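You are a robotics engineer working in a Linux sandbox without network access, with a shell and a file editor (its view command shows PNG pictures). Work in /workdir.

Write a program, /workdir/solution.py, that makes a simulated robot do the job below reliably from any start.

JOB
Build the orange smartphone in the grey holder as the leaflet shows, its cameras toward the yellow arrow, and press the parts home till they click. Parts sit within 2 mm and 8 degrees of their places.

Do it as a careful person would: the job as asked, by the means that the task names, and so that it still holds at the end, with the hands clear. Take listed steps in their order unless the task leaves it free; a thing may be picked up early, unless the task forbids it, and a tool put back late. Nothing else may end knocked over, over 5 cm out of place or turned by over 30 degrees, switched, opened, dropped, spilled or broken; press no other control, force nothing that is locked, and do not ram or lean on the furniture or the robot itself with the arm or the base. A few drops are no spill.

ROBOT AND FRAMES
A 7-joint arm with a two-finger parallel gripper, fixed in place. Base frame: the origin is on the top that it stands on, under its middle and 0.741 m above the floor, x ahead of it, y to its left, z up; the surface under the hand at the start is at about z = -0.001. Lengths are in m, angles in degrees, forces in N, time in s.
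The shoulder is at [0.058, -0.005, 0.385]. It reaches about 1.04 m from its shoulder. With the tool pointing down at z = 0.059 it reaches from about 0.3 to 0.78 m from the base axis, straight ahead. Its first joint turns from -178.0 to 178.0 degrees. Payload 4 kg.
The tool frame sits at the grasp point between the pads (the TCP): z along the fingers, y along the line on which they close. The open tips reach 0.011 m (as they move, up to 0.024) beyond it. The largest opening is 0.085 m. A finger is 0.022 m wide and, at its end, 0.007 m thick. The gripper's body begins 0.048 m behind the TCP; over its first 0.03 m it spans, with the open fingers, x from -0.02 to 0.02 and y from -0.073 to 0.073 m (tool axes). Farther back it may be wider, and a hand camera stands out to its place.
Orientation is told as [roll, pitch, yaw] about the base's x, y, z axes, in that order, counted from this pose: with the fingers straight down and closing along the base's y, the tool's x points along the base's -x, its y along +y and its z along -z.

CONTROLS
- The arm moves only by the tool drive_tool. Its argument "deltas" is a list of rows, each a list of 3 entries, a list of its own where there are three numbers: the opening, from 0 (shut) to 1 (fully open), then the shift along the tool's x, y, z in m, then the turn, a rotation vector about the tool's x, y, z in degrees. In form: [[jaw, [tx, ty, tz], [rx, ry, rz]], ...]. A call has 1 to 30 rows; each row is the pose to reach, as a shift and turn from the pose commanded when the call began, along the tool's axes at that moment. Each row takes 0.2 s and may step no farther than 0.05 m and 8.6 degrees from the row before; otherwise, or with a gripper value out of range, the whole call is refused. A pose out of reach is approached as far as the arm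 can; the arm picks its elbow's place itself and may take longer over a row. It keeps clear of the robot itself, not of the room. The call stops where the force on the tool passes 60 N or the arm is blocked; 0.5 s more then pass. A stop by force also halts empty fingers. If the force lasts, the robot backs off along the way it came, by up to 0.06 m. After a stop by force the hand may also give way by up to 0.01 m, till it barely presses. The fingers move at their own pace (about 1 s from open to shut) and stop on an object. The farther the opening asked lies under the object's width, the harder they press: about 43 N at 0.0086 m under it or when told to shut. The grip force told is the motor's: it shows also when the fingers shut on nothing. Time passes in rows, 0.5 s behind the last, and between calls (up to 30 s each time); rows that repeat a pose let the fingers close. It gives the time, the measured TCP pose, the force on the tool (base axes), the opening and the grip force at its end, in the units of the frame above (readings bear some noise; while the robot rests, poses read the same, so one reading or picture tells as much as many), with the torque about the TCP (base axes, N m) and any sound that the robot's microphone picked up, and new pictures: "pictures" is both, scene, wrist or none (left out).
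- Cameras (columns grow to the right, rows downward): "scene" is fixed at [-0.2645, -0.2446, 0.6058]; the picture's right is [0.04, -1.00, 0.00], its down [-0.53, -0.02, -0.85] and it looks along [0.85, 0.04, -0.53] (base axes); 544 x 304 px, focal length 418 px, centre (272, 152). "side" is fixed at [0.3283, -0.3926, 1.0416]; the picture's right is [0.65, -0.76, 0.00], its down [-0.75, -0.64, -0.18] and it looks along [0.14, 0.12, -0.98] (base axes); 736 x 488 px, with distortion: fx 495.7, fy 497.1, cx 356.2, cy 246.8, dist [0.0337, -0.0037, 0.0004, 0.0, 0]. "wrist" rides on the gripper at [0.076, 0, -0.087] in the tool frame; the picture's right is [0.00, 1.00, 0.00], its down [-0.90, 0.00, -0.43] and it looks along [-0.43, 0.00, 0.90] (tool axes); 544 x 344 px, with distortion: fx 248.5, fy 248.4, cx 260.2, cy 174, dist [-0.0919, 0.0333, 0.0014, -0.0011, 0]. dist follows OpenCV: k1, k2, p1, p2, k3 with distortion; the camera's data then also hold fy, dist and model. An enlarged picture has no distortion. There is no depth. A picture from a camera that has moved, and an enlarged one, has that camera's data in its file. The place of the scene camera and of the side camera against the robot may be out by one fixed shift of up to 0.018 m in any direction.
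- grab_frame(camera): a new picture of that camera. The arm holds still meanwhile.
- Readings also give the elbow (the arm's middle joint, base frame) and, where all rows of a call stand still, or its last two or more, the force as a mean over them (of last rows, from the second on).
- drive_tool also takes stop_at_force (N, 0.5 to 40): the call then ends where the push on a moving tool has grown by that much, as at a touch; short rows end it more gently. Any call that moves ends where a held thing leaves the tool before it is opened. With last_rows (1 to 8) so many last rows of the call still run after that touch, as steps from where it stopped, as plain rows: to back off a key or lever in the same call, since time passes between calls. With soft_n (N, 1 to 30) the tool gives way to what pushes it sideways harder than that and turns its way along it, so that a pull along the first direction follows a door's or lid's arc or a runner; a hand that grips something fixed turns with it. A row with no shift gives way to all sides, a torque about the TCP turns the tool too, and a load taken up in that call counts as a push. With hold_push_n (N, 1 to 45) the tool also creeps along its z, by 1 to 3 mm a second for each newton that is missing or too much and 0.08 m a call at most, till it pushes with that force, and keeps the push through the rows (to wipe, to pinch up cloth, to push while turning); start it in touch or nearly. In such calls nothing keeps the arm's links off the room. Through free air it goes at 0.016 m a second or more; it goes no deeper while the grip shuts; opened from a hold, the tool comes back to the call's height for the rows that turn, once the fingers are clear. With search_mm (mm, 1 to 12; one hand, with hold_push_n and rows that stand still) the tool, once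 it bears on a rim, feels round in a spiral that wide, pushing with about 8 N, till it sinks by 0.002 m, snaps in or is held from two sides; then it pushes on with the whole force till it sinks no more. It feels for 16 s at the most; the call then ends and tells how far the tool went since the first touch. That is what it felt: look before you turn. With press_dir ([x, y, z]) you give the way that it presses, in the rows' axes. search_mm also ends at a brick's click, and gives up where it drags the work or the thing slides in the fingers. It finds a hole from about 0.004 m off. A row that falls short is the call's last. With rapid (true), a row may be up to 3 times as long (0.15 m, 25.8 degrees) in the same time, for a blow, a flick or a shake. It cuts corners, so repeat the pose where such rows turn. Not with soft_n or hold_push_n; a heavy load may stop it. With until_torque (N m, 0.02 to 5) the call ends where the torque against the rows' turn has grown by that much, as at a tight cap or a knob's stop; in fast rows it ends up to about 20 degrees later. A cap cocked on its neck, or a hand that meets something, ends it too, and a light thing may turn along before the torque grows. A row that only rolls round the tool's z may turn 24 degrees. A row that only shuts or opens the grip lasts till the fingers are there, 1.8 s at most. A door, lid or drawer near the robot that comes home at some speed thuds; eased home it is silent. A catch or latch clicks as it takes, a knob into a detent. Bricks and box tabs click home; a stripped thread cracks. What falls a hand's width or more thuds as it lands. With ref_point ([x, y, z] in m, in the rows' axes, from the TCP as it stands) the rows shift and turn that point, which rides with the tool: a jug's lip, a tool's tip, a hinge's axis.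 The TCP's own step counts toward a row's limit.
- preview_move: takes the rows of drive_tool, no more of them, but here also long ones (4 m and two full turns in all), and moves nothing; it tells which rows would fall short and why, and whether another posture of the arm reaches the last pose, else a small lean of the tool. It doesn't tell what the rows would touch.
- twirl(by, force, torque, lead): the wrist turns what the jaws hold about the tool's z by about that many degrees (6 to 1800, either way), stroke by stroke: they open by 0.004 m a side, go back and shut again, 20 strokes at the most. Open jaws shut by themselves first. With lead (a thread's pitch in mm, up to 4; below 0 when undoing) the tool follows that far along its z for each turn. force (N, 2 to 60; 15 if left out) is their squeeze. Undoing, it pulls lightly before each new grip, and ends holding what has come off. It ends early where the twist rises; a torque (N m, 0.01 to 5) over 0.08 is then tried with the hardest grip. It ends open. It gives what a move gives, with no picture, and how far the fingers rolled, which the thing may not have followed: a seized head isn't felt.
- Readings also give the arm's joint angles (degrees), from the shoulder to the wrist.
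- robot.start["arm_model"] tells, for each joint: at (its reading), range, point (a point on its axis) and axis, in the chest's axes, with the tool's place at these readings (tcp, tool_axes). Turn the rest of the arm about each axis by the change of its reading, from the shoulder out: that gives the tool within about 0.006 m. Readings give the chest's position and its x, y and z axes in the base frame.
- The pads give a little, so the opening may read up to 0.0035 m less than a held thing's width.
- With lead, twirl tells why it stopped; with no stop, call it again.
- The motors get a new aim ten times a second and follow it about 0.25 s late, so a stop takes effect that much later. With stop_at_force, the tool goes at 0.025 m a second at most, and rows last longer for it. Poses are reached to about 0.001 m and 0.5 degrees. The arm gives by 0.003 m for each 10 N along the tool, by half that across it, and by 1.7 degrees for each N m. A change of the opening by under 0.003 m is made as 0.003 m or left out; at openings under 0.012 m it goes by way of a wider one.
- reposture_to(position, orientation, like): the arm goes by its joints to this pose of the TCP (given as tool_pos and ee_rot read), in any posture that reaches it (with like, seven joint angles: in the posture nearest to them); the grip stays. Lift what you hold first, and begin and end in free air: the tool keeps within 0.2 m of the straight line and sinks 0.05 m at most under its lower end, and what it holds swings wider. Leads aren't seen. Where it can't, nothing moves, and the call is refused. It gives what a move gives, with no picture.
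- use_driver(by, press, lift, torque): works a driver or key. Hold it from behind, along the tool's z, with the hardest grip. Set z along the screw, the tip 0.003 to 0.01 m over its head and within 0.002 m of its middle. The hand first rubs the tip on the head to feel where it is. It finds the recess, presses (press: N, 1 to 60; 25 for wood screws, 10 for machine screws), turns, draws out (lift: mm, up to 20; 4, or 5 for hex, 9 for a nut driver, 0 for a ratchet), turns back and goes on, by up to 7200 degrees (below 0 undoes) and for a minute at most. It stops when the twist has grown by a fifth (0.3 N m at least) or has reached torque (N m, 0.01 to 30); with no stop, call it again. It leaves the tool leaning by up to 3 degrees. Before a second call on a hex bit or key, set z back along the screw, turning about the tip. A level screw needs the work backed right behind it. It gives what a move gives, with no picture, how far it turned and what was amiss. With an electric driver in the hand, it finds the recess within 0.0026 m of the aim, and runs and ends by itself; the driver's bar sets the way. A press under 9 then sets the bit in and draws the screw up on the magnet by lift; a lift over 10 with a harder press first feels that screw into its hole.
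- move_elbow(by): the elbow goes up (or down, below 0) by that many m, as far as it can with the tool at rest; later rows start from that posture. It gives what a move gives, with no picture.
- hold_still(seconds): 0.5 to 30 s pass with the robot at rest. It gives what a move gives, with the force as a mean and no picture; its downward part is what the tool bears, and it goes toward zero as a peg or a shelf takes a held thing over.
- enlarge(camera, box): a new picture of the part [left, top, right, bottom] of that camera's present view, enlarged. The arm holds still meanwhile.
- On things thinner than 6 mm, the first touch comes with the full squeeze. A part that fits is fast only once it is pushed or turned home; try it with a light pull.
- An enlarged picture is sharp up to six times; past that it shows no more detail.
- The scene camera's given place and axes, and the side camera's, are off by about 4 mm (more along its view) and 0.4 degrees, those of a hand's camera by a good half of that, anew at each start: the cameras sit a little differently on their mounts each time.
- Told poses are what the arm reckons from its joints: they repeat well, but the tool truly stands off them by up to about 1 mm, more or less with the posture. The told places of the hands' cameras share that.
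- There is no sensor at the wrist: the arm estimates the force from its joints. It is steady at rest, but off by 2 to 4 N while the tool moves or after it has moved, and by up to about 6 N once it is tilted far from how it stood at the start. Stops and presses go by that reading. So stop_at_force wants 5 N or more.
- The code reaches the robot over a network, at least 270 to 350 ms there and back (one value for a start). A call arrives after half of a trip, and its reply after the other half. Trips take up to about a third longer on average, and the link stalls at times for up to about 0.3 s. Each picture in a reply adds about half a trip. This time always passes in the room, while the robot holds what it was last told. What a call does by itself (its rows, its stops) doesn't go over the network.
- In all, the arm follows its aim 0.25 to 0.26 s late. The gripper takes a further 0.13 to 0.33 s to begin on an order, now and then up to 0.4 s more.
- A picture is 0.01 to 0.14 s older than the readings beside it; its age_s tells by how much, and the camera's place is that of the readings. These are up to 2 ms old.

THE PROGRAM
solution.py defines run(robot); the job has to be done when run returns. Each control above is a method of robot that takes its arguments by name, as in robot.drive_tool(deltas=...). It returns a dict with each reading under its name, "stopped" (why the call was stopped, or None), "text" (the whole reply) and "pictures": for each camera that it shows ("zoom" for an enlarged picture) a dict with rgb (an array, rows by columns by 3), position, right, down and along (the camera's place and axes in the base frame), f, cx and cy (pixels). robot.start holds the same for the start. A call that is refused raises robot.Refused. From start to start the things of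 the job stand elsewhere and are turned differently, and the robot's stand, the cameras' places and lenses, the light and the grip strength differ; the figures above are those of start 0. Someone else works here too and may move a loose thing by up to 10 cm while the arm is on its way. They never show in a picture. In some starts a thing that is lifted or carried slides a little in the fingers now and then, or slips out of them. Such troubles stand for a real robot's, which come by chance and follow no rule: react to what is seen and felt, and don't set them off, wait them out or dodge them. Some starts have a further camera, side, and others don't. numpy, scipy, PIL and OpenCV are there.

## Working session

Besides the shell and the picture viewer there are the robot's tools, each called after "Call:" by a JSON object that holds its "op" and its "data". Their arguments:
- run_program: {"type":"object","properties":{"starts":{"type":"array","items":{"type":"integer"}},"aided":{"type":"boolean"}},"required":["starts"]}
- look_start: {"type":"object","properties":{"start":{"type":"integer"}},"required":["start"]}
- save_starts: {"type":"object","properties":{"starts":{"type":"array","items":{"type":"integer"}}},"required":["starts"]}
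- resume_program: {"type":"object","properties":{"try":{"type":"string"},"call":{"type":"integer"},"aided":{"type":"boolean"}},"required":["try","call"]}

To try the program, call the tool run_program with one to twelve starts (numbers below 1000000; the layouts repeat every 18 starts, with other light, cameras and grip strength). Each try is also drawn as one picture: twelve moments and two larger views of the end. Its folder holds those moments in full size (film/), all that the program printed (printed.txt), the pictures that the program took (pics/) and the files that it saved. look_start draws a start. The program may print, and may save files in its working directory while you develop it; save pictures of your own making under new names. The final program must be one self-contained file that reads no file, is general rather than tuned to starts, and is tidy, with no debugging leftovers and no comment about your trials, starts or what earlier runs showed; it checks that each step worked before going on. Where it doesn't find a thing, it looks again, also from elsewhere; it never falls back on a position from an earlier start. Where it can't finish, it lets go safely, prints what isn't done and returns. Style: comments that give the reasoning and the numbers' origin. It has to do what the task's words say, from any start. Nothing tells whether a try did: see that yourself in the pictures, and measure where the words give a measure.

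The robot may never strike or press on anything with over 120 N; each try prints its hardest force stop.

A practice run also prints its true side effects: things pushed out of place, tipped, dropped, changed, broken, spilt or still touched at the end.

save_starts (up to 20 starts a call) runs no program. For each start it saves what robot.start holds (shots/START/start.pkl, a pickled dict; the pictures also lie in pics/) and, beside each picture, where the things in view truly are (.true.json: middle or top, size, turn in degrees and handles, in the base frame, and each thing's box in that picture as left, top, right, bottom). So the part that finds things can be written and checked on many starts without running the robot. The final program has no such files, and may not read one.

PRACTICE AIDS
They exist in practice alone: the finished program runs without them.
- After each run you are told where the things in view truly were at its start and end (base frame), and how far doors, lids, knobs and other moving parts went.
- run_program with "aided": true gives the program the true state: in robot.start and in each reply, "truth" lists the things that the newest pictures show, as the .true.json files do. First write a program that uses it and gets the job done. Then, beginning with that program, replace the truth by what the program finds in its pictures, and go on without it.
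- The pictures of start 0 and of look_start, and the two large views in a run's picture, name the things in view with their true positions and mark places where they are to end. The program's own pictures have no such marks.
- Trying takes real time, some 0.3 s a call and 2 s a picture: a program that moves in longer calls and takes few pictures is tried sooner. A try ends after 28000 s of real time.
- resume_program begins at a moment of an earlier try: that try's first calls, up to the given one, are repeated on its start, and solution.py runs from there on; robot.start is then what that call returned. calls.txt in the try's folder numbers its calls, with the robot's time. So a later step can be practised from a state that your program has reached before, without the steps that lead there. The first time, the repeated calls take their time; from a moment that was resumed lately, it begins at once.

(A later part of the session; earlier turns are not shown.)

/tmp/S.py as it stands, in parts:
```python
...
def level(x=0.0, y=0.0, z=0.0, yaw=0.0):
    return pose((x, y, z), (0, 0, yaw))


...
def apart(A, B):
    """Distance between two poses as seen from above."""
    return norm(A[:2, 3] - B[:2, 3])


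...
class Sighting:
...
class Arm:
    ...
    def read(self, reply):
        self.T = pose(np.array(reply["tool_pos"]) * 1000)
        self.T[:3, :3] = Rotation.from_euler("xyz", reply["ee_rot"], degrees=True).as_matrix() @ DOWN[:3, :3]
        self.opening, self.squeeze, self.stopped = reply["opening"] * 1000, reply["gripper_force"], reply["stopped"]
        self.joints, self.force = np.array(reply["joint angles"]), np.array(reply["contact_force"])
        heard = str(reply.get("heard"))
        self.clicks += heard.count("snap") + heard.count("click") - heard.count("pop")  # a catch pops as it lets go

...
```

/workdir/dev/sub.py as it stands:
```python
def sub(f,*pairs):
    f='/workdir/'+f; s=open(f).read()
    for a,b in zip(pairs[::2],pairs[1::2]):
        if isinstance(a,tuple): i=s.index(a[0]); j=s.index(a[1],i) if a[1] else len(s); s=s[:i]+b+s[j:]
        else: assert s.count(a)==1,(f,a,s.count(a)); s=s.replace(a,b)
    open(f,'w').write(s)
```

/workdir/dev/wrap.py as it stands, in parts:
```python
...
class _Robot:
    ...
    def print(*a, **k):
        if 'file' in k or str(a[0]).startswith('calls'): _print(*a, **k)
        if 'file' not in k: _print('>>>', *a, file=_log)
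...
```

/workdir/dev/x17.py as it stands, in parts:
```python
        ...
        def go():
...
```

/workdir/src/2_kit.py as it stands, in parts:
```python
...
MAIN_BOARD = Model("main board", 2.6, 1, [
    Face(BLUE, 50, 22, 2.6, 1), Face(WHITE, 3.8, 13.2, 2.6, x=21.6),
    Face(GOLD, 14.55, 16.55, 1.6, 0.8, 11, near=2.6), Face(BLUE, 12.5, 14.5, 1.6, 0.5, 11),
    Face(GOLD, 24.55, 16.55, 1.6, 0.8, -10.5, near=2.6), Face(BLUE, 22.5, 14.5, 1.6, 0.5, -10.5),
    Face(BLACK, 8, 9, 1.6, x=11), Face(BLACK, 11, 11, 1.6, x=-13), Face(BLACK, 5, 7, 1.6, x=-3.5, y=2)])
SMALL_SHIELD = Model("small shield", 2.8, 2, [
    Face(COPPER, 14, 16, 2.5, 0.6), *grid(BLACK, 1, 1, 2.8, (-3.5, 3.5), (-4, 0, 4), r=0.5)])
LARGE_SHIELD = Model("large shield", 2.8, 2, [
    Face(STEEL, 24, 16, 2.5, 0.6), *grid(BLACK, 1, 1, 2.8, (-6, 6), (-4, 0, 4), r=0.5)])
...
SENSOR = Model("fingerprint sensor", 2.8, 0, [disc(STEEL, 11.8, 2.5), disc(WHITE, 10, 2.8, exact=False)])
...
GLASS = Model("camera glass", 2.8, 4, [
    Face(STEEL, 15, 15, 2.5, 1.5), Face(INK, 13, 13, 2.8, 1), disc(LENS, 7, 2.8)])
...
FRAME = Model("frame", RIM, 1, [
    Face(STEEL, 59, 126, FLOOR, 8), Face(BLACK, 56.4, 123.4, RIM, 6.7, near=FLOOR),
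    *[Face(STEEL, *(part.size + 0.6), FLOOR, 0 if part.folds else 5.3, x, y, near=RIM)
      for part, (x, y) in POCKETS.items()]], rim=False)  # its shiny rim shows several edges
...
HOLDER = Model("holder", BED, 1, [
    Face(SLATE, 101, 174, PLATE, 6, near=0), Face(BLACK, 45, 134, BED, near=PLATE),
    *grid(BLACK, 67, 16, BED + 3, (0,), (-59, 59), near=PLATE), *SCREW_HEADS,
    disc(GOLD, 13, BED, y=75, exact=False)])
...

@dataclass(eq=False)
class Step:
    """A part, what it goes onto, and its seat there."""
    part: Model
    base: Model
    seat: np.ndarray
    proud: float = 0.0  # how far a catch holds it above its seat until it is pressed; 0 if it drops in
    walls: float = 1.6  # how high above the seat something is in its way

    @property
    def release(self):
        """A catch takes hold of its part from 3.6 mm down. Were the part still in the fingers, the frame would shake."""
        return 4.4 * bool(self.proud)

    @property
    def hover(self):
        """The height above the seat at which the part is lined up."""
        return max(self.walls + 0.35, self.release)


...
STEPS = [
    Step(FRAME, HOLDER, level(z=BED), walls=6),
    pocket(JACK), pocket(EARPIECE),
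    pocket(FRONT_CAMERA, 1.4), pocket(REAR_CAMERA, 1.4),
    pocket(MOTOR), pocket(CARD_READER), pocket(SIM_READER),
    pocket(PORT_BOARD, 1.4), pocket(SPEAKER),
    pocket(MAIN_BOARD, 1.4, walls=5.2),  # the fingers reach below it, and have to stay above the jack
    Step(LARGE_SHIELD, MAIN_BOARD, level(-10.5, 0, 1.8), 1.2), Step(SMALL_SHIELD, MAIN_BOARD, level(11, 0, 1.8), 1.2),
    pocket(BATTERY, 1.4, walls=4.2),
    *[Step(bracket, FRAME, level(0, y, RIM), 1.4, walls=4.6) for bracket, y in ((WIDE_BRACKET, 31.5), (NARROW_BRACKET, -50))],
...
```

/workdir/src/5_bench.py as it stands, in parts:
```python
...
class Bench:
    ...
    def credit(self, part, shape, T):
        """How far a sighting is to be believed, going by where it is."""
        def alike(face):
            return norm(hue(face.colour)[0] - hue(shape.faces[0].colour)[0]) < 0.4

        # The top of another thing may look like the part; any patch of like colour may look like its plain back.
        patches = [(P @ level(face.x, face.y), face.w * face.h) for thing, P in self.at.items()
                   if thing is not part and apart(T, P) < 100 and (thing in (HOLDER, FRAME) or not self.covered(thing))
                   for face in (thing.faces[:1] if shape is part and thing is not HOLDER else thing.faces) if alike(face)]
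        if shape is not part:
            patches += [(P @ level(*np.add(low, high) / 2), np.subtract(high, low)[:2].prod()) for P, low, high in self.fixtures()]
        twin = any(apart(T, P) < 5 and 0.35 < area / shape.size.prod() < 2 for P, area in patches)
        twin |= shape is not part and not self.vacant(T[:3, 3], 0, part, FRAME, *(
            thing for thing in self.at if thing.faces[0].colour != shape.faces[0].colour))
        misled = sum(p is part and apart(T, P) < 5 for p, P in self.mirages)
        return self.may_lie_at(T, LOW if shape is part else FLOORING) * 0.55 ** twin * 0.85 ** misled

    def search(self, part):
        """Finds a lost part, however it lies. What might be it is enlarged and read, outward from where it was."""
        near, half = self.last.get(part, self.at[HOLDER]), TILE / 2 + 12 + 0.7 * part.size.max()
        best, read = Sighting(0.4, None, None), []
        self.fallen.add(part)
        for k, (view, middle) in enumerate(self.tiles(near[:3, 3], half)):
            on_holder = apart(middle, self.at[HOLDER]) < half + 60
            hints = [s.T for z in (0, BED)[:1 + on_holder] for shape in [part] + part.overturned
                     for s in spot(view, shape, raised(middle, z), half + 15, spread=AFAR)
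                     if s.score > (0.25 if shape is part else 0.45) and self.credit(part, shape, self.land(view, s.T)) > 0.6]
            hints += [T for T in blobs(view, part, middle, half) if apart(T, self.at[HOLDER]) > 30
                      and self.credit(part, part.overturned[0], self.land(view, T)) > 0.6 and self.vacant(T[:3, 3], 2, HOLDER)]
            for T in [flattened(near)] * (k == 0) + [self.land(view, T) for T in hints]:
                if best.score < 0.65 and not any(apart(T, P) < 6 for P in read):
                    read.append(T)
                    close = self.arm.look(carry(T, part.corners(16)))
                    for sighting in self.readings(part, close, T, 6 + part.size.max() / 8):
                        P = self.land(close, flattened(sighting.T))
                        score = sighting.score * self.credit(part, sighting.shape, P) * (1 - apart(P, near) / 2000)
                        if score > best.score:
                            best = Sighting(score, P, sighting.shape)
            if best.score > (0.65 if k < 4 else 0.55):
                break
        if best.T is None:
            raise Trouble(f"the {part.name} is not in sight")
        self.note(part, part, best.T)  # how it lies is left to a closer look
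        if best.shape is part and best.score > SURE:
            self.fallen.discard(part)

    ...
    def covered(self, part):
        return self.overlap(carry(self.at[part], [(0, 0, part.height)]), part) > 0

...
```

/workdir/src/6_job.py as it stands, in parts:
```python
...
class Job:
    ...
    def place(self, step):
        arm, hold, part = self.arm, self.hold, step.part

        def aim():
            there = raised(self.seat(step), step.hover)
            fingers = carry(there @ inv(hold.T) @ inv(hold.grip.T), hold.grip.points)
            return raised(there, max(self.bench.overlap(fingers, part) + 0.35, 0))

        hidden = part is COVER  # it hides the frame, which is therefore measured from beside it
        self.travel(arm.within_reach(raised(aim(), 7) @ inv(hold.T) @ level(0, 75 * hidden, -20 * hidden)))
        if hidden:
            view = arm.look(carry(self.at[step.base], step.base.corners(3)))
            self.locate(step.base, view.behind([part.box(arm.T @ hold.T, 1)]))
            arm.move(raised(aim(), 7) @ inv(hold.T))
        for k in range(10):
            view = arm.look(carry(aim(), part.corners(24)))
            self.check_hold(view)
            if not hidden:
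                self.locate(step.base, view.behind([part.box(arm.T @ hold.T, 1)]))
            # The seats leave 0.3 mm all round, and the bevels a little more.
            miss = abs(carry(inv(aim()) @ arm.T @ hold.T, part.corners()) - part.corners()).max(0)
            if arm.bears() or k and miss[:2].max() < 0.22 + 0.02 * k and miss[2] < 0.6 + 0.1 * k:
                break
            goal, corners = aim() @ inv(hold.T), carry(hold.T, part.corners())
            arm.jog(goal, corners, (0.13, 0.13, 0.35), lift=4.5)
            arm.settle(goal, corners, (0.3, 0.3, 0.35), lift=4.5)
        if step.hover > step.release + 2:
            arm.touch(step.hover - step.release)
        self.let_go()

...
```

View /tmp/m.png

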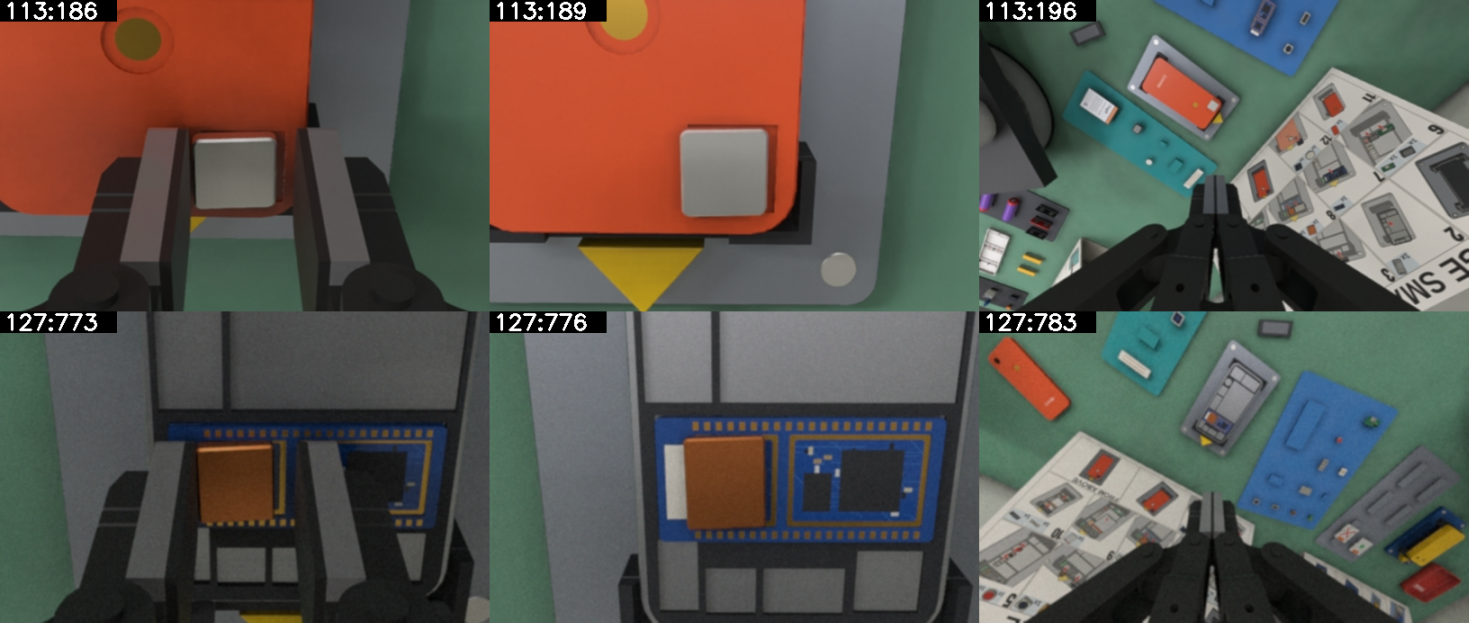

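```bash
cd /workdir && cat > /tmp/e.py <<'EOF'
exec(open('dev/sub.py').read())
sub('src/2_kit.py',
'''    @property
    def release(self):
        """A catch takes hold of its part from 3.6 mm down. Were the part still in the fingers, the frame would shake."""
        return 4.4 * bool(self.proud)

    @property
    def hover(self):
        """The height above the seat at which the part is lined up."""
        return max(self.walls + 0.35, self.release)
''',
'''    @property
    def hover(self):
        """The height above the seat at which the part is lined up."""
        return max(self.walls + 0.35, CATCH * bool(self.proud))

    @property
    def release(self):
        """The height at which it is let go. Dropped into its catch, a light part may bounce out."""
        return 2.5 if self.part in (SMALL_SHIELD, SENSOR, GLASS) else CATCH * bool(self.proud)
''',
'''

@dataclass(eq=False)
class Step:''',
'''
CATCH = 4.4  # a catch takes hold from 3.6 mm above its seat; any lower, a part in the fingers would shake the frame


@dataclass(eq=False)
class Step:''',
'''    Step(LARGE_SHIELD, MAIN_BOARD, level(-10.5, 0, 1.8), 1.2), Step(SMALL_SHIELD, MAIN_BOARD, level(11, 0, 1.8), 1.2),
''',
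'''    *[Step(shield, MAIN_BOARD, level(x, 0, 1.8), 1.2) for shield, x in ((SMALL_SHIELD, 11), (LARGE_SHIELD, -10.5))],
''')
sub('src/6_job.py', 'if step.hover > step.release + 2:', 'if step.hover > step.release + 1.5 + (not step.proud):')
sub('src/5_bench.py',
'''                   if thing is not part and apart(T, P) < 100 and (thing in (HOLDER, FRAME) or not self.covered(thing))
''',
'''                   if thing is not part and apart(T, P) < 100 and T[2, 3] < P[2, 3] + thing.height + 3
''', 'best, read = Sighting(0.4, None, None), []', 'best, read = Sighting(0.3, None, None), []')
EOF
python3 /tmp/e.py; cd dev; cat > t.py <<'EOF'
from b import *
for s in STEPS: print(s.part.name, s.hover, s.release)
EOF
python3 t.py; grep -h "touch<place" ../runs/084_start11[34]/log.txt | cut -c1-200
```

```text
frame 6.35 0.0
headphone jack 1.9500000000000002 0.0
earpiece 1.9500000000000002 0.0
front camera 4.4 4.4
rear camera 4.4 4.4
vibration motor 1.9500000000000002 0.0
memory card reader 1.9500000000000002 0.0
sim reader 1.9500000000000002 0.0
charging port board 4.4 4.4
loudspeaker 1.9500000000000002 0.0
main board 5.55 4.4
small shield 4.4 2.5
large shield 4.4 4.4
battery 4.55 4.4
wide bracket 4.949999999999999 4.4
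narrow bracket 4.949999999999999 4.4
orange cover 7.35 4.4
fingerprint sensor 4.4 2.5
camera glass 4.4 2.5
109 drive<touch<place<fit_part<_fp2<attempt 7 {'stop_at_force': 6.0} t 174.1 [368.1, -23.8, 42.0] [-0.1, 0.2, 137.4] F [-2.3, -3.1, 4.2] o 58.8 38.1   
727 drive<touch<place<fit_part<_fp2<attempt 3 {'stop_at_force': 6.0} t 1439.0 [367.0, -23.5, 50.4] [-0.1, 0.3, -42.5] F [-1.9, -0.8, 2.5] o 59.2 32.2   
167 drive<touch<place<fit_part<_fp2<attempt 7 {'stop_at_force': 6.0} t 277.9 [383.1, 35.3, 38.4] [-0.1, 0.2, 145.6] F [2.0, -3.3, 3.9] o 58.9 47.9   
812 drive<touch<place<fit_part<_fp2<attempt 3 {'stop_at_force': 6.0} t 1592.9 [383.7, 35.1, 48.7] [0.3, 0.0, 145.4] F [1.5, 0.9, 0.3] o 58.9 48.0   
```

```bash
cd /workdir && ls && cat dev/cfg.json && cat dev/build.sh && wc src/* && df -h . | tail -1
```

```text
__pycache__
dev
leaflet.png
pics
runs
shots
solution.py
src
start0
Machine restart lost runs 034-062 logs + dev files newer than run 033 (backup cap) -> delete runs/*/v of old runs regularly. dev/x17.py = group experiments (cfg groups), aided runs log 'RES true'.
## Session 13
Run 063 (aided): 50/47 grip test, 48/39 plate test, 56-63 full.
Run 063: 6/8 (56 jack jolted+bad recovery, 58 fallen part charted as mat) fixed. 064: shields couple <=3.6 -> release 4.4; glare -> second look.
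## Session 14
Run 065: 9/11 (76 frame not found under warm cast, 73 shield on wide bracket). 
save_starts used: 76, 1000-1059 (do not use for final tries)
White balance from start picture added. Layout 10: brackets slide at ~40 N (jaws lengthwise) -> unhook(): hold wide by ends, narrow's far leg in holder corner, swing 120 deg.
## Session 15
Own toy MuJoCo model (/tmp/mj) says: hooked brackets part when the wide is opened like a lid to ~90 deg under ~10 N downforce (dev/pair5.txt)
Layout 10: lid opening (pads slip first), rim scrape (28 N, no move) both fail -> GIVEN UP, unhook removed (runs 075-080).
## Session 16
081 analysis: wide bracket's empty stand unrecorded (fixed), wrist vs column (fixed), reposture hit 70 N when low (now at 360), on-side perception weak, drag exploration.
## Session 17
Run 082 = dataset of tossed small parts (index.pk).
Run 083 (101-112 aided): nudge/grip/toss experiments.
{"tries": 99, "real": 2400, "calls": 1300, "groups": {"124": ["release", ["frame", "main"], "small", [[4.4], [7.0], [4.4], [4.4, 1.9]]], "80": ["release", ["frame", "main"], "small", [[4.4], [7.0], [4.4], [4.4, 1.9]]], "126": ["release", ["frame", "main"], "small", [[4.4], [7.0], [4.4], [4.4, 1.9]]], "127": ["release", ["frame", "main"], "small", [[4.4], [7.0], [4.4], [4.4, 1.9]]], "128": ["release", ["frame", "main"], "small", [[4.4], [7.0], [4.4], [4.4, 1.9]]], "113": ["release", ["frame", "cover"], "glass", [[4.4], [7.0], [4.4], [4.4, 1.9]]], "115": ["release", ["frame", "cover"], "glass", [[4.4], [7.0], [4.4], [4.4, 1.9]]], "129": ["release", ["frame", "cover"], "glass", [[4.4], [7.0], [4.4], [4.4, 1.9]]], "131": ["release", ["frame", "cover"], "glass", [[4.4], [7.0], [4.4], [4.4, 1.9]]], "132": ["release", ["frame", "cover"], "glass", [[4.4], [7.0], [4.4], [4.4, 1.9]]],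 "142": ["drag", ["frame"], ["small", "glass", "memory", "sensor", "earpiece", "large", "front"], [[62, 66, -70], null]], "130": ["drag", ["frame"], ["small", "glass", "memory", "sensor", "earpiece", "large", "front"], [null]]}}#!/bin/bash
# build.sh final | dev [extra.py]
cd /workdir
if [ "$1" = final ]; then cat src/*.py > solution.py; else cat src/*.py $2 dev/wrap.py > solution.py; fi
python3 -m py_compile solution.py && wc -l solution.py
    67    191   1469 src/1_geometry.py
   240   1978  13182 src/2_kit.py
   294   2114  15366 src/3_vision.py
   223   1500  11560 src/4_arm.py
   341   2925  21340 src/5_bench.py
   642   4968  37938 src/6_job.py
  1807  13676 100855 total
/dev/vda        252G  9.3G   72G  12% /
```

```bash
cd /workdir && sed -n 1,330p src/6_job.py
```

```text
# ------------------------------------------------------------------- the job

PLAY = 2.5  # between a part and each open pad
BITE = 4.2  # with less of a part's side between them, the chamfered tips tend to ride up over it
SQUEEZE = 9.0  # an opening so far under a part's width gives the full grip
BEAR = 1.5  # a fingertip that drags a part is sent so far below the touch; the arm gives 1 mm for about 2.5 N
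LEANS = sorted([*range(-20, 20, 4), *range(20, 61, 5)], key=abs)  # the camera is on the high side above 0
OVER = (65, -57)  # the utmost leans at which the hand's body, and its camera, still clear the table


class Grip:
    """A way to hold a part.

    The pads close along the y axis of `origin`, a pose in the part's axes. The hand is shifted along
    the pads and leant about that axis. The tips' lowest corner is `foot` above the origin.
    """

    def __init__(self, width, origin, shift, lean, foot, side=BITE):
        self.width, self.origin, self.shift, self.lean, self.side = width, origin, shift, lean, side
        angle, tip = np.radians(abs(lean)) + 1e-9, fingertip(width)
        # Leaning pads meet the part only on either side of their low corner; that stretch is centred.
        ahead, behind = min((side - foot) / np.tan(angle), 2 * PAD * np.cos(angle)), (side - foot) * np.tan(angle)
        middle = np.sign(lean) * (PAD * np.cos(angle) + (behind - ahead) / 2)
        self.T = origin @ pose((shift - middle, 0, foot + PAD * np.sin(angle)), (0, lean, 0)) @ DOWN @ level(z=-tip)
        # The fingers' outline as (distance from the pad, height above the tip), from gripping to open.
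        play, half = PLAY * (width > 0), PAD + 0.8 * (abs(lean) < 15)
        outline = [(0.5, 0.9), (1.4, 0), (2.6, 0), (3.8, 0)] + [
            (u + play, h) for u, h in ((3.8, 0), (5.4, 1.6), (7, 3.2), (11, 10), (13, 14), (17, 21))]
        self.points = carry(self.T, [(x, s * (width / 2 + u), tip - h) for u, h in outline for s in (1, -1)
                                     for x in np.linspace(-half, half, 12)])

    def bite(self, edge):
        """How deep between the pads some 3 mm of an edge lie; its points are 1 mm apart."""
        x, _, z = carry(inv(self.T), edge).T
        inside = (PAD - abs(x)) * (1 if abs(self.lean) > 30 else 9)  # a pad that leans far bites with its side
        return np.sort(np.minimum(fingertip(self.width) - z, inside + 1.4 * (inside > 0)))[-4]


def handles(shape, face, T):
    """The four ways to grip a face of a shape that lies at T, each for a hand that stands as upright as it can.

    Yields the grip's origin, the width, the length, the height, and points along the top edge.
    """
    for yaw in (0, 90, 180, 270):
        length, width = (face.h, face.w) if yaw % 180 else (face.w, face.h)
        middle, top = level(face.x, face.y, 0, yaw), min(face.z + 0.3 + shape.legs * bool(yaw % 180), shape.height)
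        righted = pose(turn=(0, np.degrees(np.arctan2(*(T @ middle)[2, [0, 2]])), 0))
        x, _, z = carry(inv(righted), [(u * length / 2, 0, v) for u in (-1, 1) for v in (0, top)]).T
        straight = max(length / 2 - face.r, 1.5)
        edge = carry(middle, [(u, 0, top) for u in np.linspace(-straight, straight, int(2 * straight) + 1)])
        yield middle @ righted @ pose((x.mean(), 0, z.min())), width, length, np.ptp(z), edge


@dataclass
class Hold:
    """A part in the hand, and what is to become of it."""
    part: Model
    grip: Grip
    release: float  # the hand's lean if the part is laid aside
    direct: bool = False  # whether it can go straight to its seat
    T: np.ndarray = None  # its pose in the tool's axes
    taken: np.ndarray = None  # the same before it was lifted


class Job:
    def __init__(self, robot):
        self.arm = Arm(robot)
        self.bench = Bench(robot, self.arm)
        self.at = self.bench.at
        self.hold = None
        self.built, self.clicked = [], []  # the steps that are done, and those of them that a catch holds
        self.tried = []  # the hand's poses in the latest grips, as long as they fail
        self.dragged = []  # the places that parts were dragged from and toward
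        self.dazzled = []  # the hand's poses in which the camera did not make out what it held
        self.tosses = itertools.cycle((-48, -53, -43, -57))  # a small part that is turned over drops and may bounce back

    def seat(self, step):
        return self.at[step.base] @ step.seat

    def travel(self, goal):
        self.arm.travel(goal, self.bench.table + CARRY)

    def above(self, T):
        return raised(T, max(self.bench.table + CARRY - T[2, 3], 12))

    def reaches(self, T):
        """Whether the arm gets to a pose and above it, short of the wrist's stops at 175 and 117 degrees."""
        arm, above = self.arm, self.above(T)
        return min(arm.leeway(T), arm.leeway(above)) > 4 and abs(arm.twist(T)) < 168 and arm.bend(above) < 105

    def feel(self, hand, doubt):
        """Touches down with the shut fingers within `doubt` of a pose of the hand; returns how much higher that was."""
        arm = self.arm
        arm.jaw = 0
        self.travel(raised(hand, doubt + 2))
        if not arm.touch(2 * doubt + 8):
            raise Trouble("there is nothing under the fingers")
        return arm.T[2, 3] - hand[2, 3]

    def prepare(self):
        """Finds the work, the true place of the hand's camera, and the holder's height."""
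        arm, bench = self.arm, self.bench
        bench.find_holder()
        bench.survey([FRAME])
        if FRAME not in self.at:
            bench.search(FRAME)
        # The shut fingers stand out against the frame, and show where the camera sits on the hand.
        self.travel(arm.within_reach(arm.upright(*self.at[FRAME][:2, 3], bench.table + CARRY)))
        sides = np.array([[0, 0, 1, PAD], [1, 0, 0, 0], [0, 1, 0, 3.6], [0, 0, 0, 1.0]])
        view = arm.look(carry(arm.T @ sides, FINGERS.corners(8)))
        view.boxes = []
        sightings = spot(view, FINGERS, arm.T @ sides, 8, 0, (4, 4, 4, 0.01, 0.01, 0.01))
        if not sightings:
            raise Trouble("the camera does not make out the fingers")
        # The seam between the pads narrows with the grip's strength, so colours count for more than edges here.
        fingers = max(sightings, key=lambda s: s.score * likeness(view, FINGERS, s.T) ** 4)
        arm.mount = pose(sides[:3, 3] - (inv(arm.T) @ fingers.T)[:3, 3]) @ arm.mount
        # The fingers are too small to tell the camera's distance well. The frame tells it, once it is touched.
        bench.examine(FRAME)
        T = self.at[FRAME]
        height = T[2, 3] + self.feel(level(*carry(T, (0, 0, FLOOR + fingertip(0))), yaw_of(arm.T)) @ DOWN, 4)
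        arm.rise(12)
        bench.examine(FRAME)
        ray = sides[:3, 3] - arm.mount[:3, 3]
        arm.mount = pose(ray / ray[2] * (self.at[FRAME][2, 3] - height)) @ arm.mount
        self.at[HOLDER][2, 3] += self.feel(arm.upright(*carry(self.at[HOLDER], (0, 0, BED + fingertip(0)))), 12)
        bench.table = self.at[HOLDER][2, 3]
        arm.move(arm.within_reach(raised(arm.T, 110) @ level(-30)))
        sightings = spot(arm.look(), HOLDER, self.at[HOLDER], 20, 10, FLAT)
        if not sightings or sightings[0].score < 0.4:
            raise Trouble("the holder is not where it seemed")
        self.at[HOLDER] = flattened(sightings[0].T)
        bench.survey([step.part for step in STEPS[1:]])
        if NARROW_BRACKET in self.at:  # an empty stand hardly shows; on the mat, the wide bracket's is 48 mm from this one's
            bench.note_stand(WIDE_BRACKET, self.at[NARROW_BRACKET] @ level(y=-48), bench.table + MAT + STAND)

    def grips(self, part, leans):
        """The ways to take a part as it lies, each with the first of `leans` that works, and their costs."""
        arm, bench, T, shape = self.arm, self.bench, self.at[part], self.bench.shape(part)
        ground = carry(T, shape.corners())[:, 2].min()
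        on_stand = ground > bench.table + MAT + 2.5 and bench.vacant(T[:3, 3], 0, *(set(self.at) - {HOLDER}))
        # Off its stand the port board is too thin for the tips, and is taken by the sides of its socket.
        face = shape.faces[1 if shape is PORT_BOARD and not on_stand and tilt_of(T) < 8 else 0]
        for origin, width, length, side, edge in handles(shape, face, T):
            if tilt_of(T @ origin) > 40 or face is PORT_BOARD.faces[1] and width != face.w:
                continue
            within = max(length / 2 - face.r - PAD, PAD - length / 2, 5.5)
            shifts = {s * shift for shift in (0, within / 2, within, length / 2 - face.r + PAD - 4.5) for s in (1, -1)}
            for shift, foot in itertools.product(shifts, {np.clip(side - BITE, -1.7, limit) for limit in (0.3, side)}):
                for lean in leans if width < OPEN - 10 else ():
                    grip = Grip(width, origin, shift, lean, foot, side)
                    hand, points = T @ grip.T, carry(T, grip.points)
                    if lean and foot > 0.3 or not self.reaches(hand):
                        continue
                    lift = max(bench.overlap(points, part), ground - STAND * on_stand - points[:, 2].min(),
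                               (shape.height_at(grip.points) - grip.points[:, 2]).max(), 0)
                    bite, doubts = grip.bite(edge - lift * T[2, :3]), bench.doubts(hand)
                    if bite > 1.6 and doubts < 7 and bench.overlap(carry(hand, HULL), part) - lift < -2:
                        failed = sum(apart(hand, P) < 15 and abs(wrap(yaw_of(inv(hand) @ P), 180)) < 20 for P in self.tried)
                        flimsy = (part.legs or part is PORT_BOARD) and width < length  # by the long edges of a thin plate
                        yield grip, (0.3 * abs(shift) / within + 2 * (abs(shift) > within) + abs(shift) / 40
                                     + abs(lean - leans[0]) / 8 + tilt_of(T @ origin) / 6 + 0.3 * (foot > 0.3)
                                     + 3 * max(BITE - bite, 0) + lift / 10 + 0.4 * doubts + 2 * failed + 2 * flimsy
                                     + 4 * bench.hidden(part, self.above(hand))
                                     + min(abs(arm.twist(hand) - arm.twist(arm.T)), 90) / 200)
                        break

    def plan(self, step):
        """The best way to take a part, or None if it is out of reach as it lies."""
        arm, bench, part, options = self.arm, self.bench, step.part, []
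        T, shape = self.at[part], bench.shape(part)
        there = raised(self.seat(step), max(step.release - 0.15, 1.8))
        for grip, cost in self.grips(part, LEANS):
            flat = np.degrees(np.arctan2(grip.T[2, 0], -grip.T[2, 2]))
            if tilt_of(T) > 50:  # it is tipped far enough to topple, from the pads' lower corner
                options.append((cost + np.sign(flat) * (grip.shift / 5 - 1), Hold(part, grip, np.clip(flat, -52, 55))))
            options.append((cost + 14, Hold(part, grip, np.clip(flat, -25, max(grip.lean, 25)))))
            if shape is part and tilt_of(T) < 0.5 and abs(grip.lean) <= 12 and self.reaches(there @ grip.T):
                drop = max(bench.overlap(carry(there, grip.points), part), 0)
                swing = abs(arm.twist(there @ grip.T) - arm.twist(T @ grip.T))
                hidden = inv(grip.T)[0, 3] < 1 - PAD  # from the camera, behind the fingers
                hidden += sum(apart(there, P) < 50 and norm(turn_of(inv(P) @ there @ grip.T)) < 20 for P in self.dazzled) / 3
                options.append((cost + 1.5 * drop + 0.4 * bench.doubts(there @ grip.T) + swing / 600 + 3 * hidden,
                                Hold(part, grip, grip.lean, direct=True)))
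        # A part on its face is taken by a hand that leans one way, and let go leaning the other way.
        # That brings it only a little past the vertical, so it is turned end over end, and topples best if slender.
        for grip, cost in self.grips(part, OVER[:1]) if shape is part.overturned[0] else ():
            if bench.roomy(T @ grip.T, part):
                stout = part.height / part.size.prod() * grip.width
                options.append((cost - grip.shift / 5 + 15 * stout - 6 + abs(arm.twist(T @ grip.T)) / 60,
                                Hold(part, grip, OVER[1])))
        return min(options, key=lambda option: option[0])[1] if options else None

    def swing(self, part):
        """Turns a far part toward the robot, so that a leaning hand can take it by its sides.

        Its near end is drawn in or, if something lies in the way of that, its far end is pushed out.
        """
        arm, bench, T, ways = self.arm, self.bench, flattened(self.at[part]), []
        if part.size[0] > part.size[1]:
            T = T @ level(yaw=90)
        width, length = sorted(part.size)
        for outward in (False, True):
            toward = np.sign(carry(inv(T), arm.shoulder)) * (-1) ** outward
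            start = level(*carry(T, toward * (-width / 2 - 18 - 12 * outward, 0.4 * length, 0)))
            swept = carry(T, toward * [(width / 2 + u * length, v * length, 0)
                                       for u in (0.1, 0.2, 0.3) for v in (0.1, 0.3, 0.5)])
            # Going outward, the tips' end faces push; they have to be steep, or they slide over the part.
            poses = (start @ Grip(0, level(yaw=arm.heading(start @ DOWN)), 0, lean, 16, 16).T
                     for lean in LEANS if lean >= 40 or not outward)
            push = pose(T[:3, 0] * toward[0] * (16 + 0.3 * length))
            ways += [(0.2 * outward - bench.bare(swept, part).mean(), P, push) for P in poses
                     if self.reaches(raised(P, -16)) and self.reaches(push @ raised(P, -16))][:1]
        bench.lose(part, T)
        if not ways:
            bench.mirages.append((part, T))
            return
        _, goal, push = min(ways, key=lambda way: way[0])
        arm.jaw = 0
        self.travel(goal)
        arm.touch(26)
        arm.rise(4.5)  # the first 2.5 mm only unload the joints
        arm.drive(line(arm.T, push @ arm.T, 4), stop_at_force=12)
        arm.move(self.above(arm.T))

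    def drag_out(self, part):
        """Drags a part that the fingers cannot get round to the most open ground near it."""
        arm, bench, T, shape = self.arm, self.bench, self.at[part], self.bench.shape(part)
        corners = carry(T, shape.corners(-2))
        foot = level(*corners.mean(0)[:2], corners[:, 2].min() + 1.2)
        corners[:, 2] = foot[2, 3]
        around = lattice(foot, 6, (part.size.max() / 2 + 12) / 6).reshape(-1, 3)
        self.tried, ways = [], []
        bench.mirages.append((part, T))
        self.put_finger_on(part, raised(foot, np.ptp(carry(T, shape.corners())[:, 2]) - 1.2 - part.height),
                           turns=15, along=PAD + shape.size.min() / 2 - 1.5, across=shape.size.min() / 4)
        for yaw in range(0, 360, 15):
            for shift in carry(level(yaw=yaw), [(far, 0, 0) for far in range(10, 121, 5)]):
                crowding = (bench.depths(around + shift, part) > 0).mean()
                blocked = (bench.depths(corners + shift, part) > 0).mean()
                again = sum(apart(pose(shift) @ foot, P) < 20 for P in self.dragged)
                ways.append((crowding + blocked + 0.2 * again + norm(shift) / 500 + (arm.leeway(pose(shift) @ arm.T) < 10), *shift))
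                if blocked > 0.3:
                    break
        shift, start = pose(min(ways)[1:]), raised(arm.T, -BEAR)
        bench.lose(part, shift @ T)
        self.dragged += [foot, shift @ foot]
        arm.drive([start, start] + line(start, shift @ start, 5), rest=1, stop_at_force=12)
        arm.rise(20)

    def approach(self, step):
        """Goes above a part until a look from there confirms the way to take it; returns that way and the view."""
        arm, bench, part, view = self.arm, self.bench, step.part, None
        others = [other.part for other in STEPS if other not in self.built and other is not step]
        if len(self.tried) == 2 and others:  # one of them may have been moved into the fingers' way
            bench.survey(others)
        for k in range(10):
            if part not in self.at:
                bench.search(part)
            hold = self.plan(step)
            if hold is None and norm(arm.wrist(arm.upright(*self.at[part][:3, 3]))) > arm.spans[1] - 30:
                self.swing(part)
                continue
            if view and (hold is None or len(self.tried) > 2):
                self.drag_out(part)
                view = None
                continue
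            hands = [self.at[part] @ hold.grip.T] if hold else [
                arm.upright(*self.at[part][:3, 3], twist) for twist in (0, -75, 75, -150, 150)]
            goal = arm.within_reach(min(map(self.above, hands), key=lambda hand: bench.hidden(part, hand)))
            if hold and view and arm.is_at(goal, 16):
                return hold, view
            arm.jaw = min(hold.grip.width + 30, OPEN) if hold else OPEN  # out of the camera's way
            self.travel(goal)
            T, shape = self.at[part], bench.shape(part)
            view = bench.examine(part)
            if tilt_of(T) < 1 < tilt_of(self.at[part]):  # what it leans on may be a mat that has shifted
                bench.oversee(T[:3, 3])
                continue
            moved = abs(carry(inv(T) @ self.at[part], shape.corners()) - shape.corners()).max()
            if hold and k > 1 and bench.shape(part) is shape and moved < k + 1:  # two ways may be equally good
                return hold, view
        raise Trouble(f"there is no way to take the {part.name}")

    def pick(self, step):
        arm, bench, part = self.arm, self.bench, step.part
        hold, view = self.approach(step)
        T, shape, grip = self.at[part], bench.shape(part), hold.grip
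        points = carry(T, grip.points)
        ground = points[:, 2].min() + bench.overlap(points, part)
        start = raised(T @ grip.T, max(ground - points[:, 2].min(), 0) + 4)
        arm.jaw = grip.width + 2 * PLAY
        arm.follow(line(arm.T, raised(start, grip.side + 4)) + [raised(start, grip.side + 2), raised(start, grip.side - 1), start])
        # The camera is vague about heights, so the open fingers feel for the ground, unless another part is there.
        felt = bench.vacant(points, 0, part, HOLDER).all() and arm.touch(STAND + 14)
        if felt:
            tips = carry(arm.T, [(x, y * (arm.opening / 2 + 2.6), fingertip(arm.opening))
                                 for x in (-PAD, PAD) for y in (-1, 1)])[:, 2]
            ground = min(tips.mean(), tips.min() + 0.2)
        stand = ground + STAND - part.legs * (shape is part)  # legs hang over a stand
        under_tips = max(shape.height_at(grip.points).max(), 0)
        small, sink = part.size.max() < 30, 0
        # The heights that it may lie at, each with a bias: a small part that has never been moved is on its stand.
        heights = [(ground - under_tips, 0), (stand, -4 * (small and part not in bench.stands)),
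                   (T[2, 3] + bench.overlap(carry(T, shape.corners(-1)[::2]), part), 2 + 4 * (len(self.tried) % 2))]
        height, _ = min(heights, key=lambda h: abs(h[0] - T[2, 3]) + h[1])
        if tilt_of(T) < 0.5 and abs(height - T[2, 3]) < (2.5 if shape is part and not small else 6):
            T = self.at[part] = flattened(fit(shape, [view], view.slide(T, height), FLAT)[0])
            if height == stand:
                bench.note_stand(part, T, ground + STAND)
        else:  # its pose is too uncertain: it is laid flat first; a small part is also taken as low down as may be
            hold.direct, sink = False, 8 if small else 0.8
        lift = ground - carry(T, grip.points)[:, 2].min() + 0.1
        arm.settle(raised(T @ grip.T, max(lift, -sink)), carry(inv(grip.T), shape.corners()), (0.45, 0.45, 0.25))
        hold.T = hold.taken = inv(arm.T) @ T
        self.hold = hold
        self.tried.append(arm.T)
        arm.grip(grip.width + 1.5)
        # Tips that bear on the ground ride up less readily over a thin disc, or over the port's rounded socket.
        if under_tips or felt and lift > -0.3 and not part.folds and height != stand and grip.lean < 30:
            arm.rise(-4)
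        arm.grip(grip.width - SQUEEZE)
        if abs(arm.opening - grip.width + 0.3) > 1.4:
            raise Trouble(f"the fingers missed the {part.name}")
        if hold.direct:
            self.check_hold(arm.look(carry(T, part.corners(24))), lifted=False)
            hold.taken = hold.T
        arm.drive([raised(arm.T, 2), raised(arm.T, 5)] + line(raised(arm.T, 5), self.above(arm.T), 10))
        del self.at[part], self.tried[:]
```

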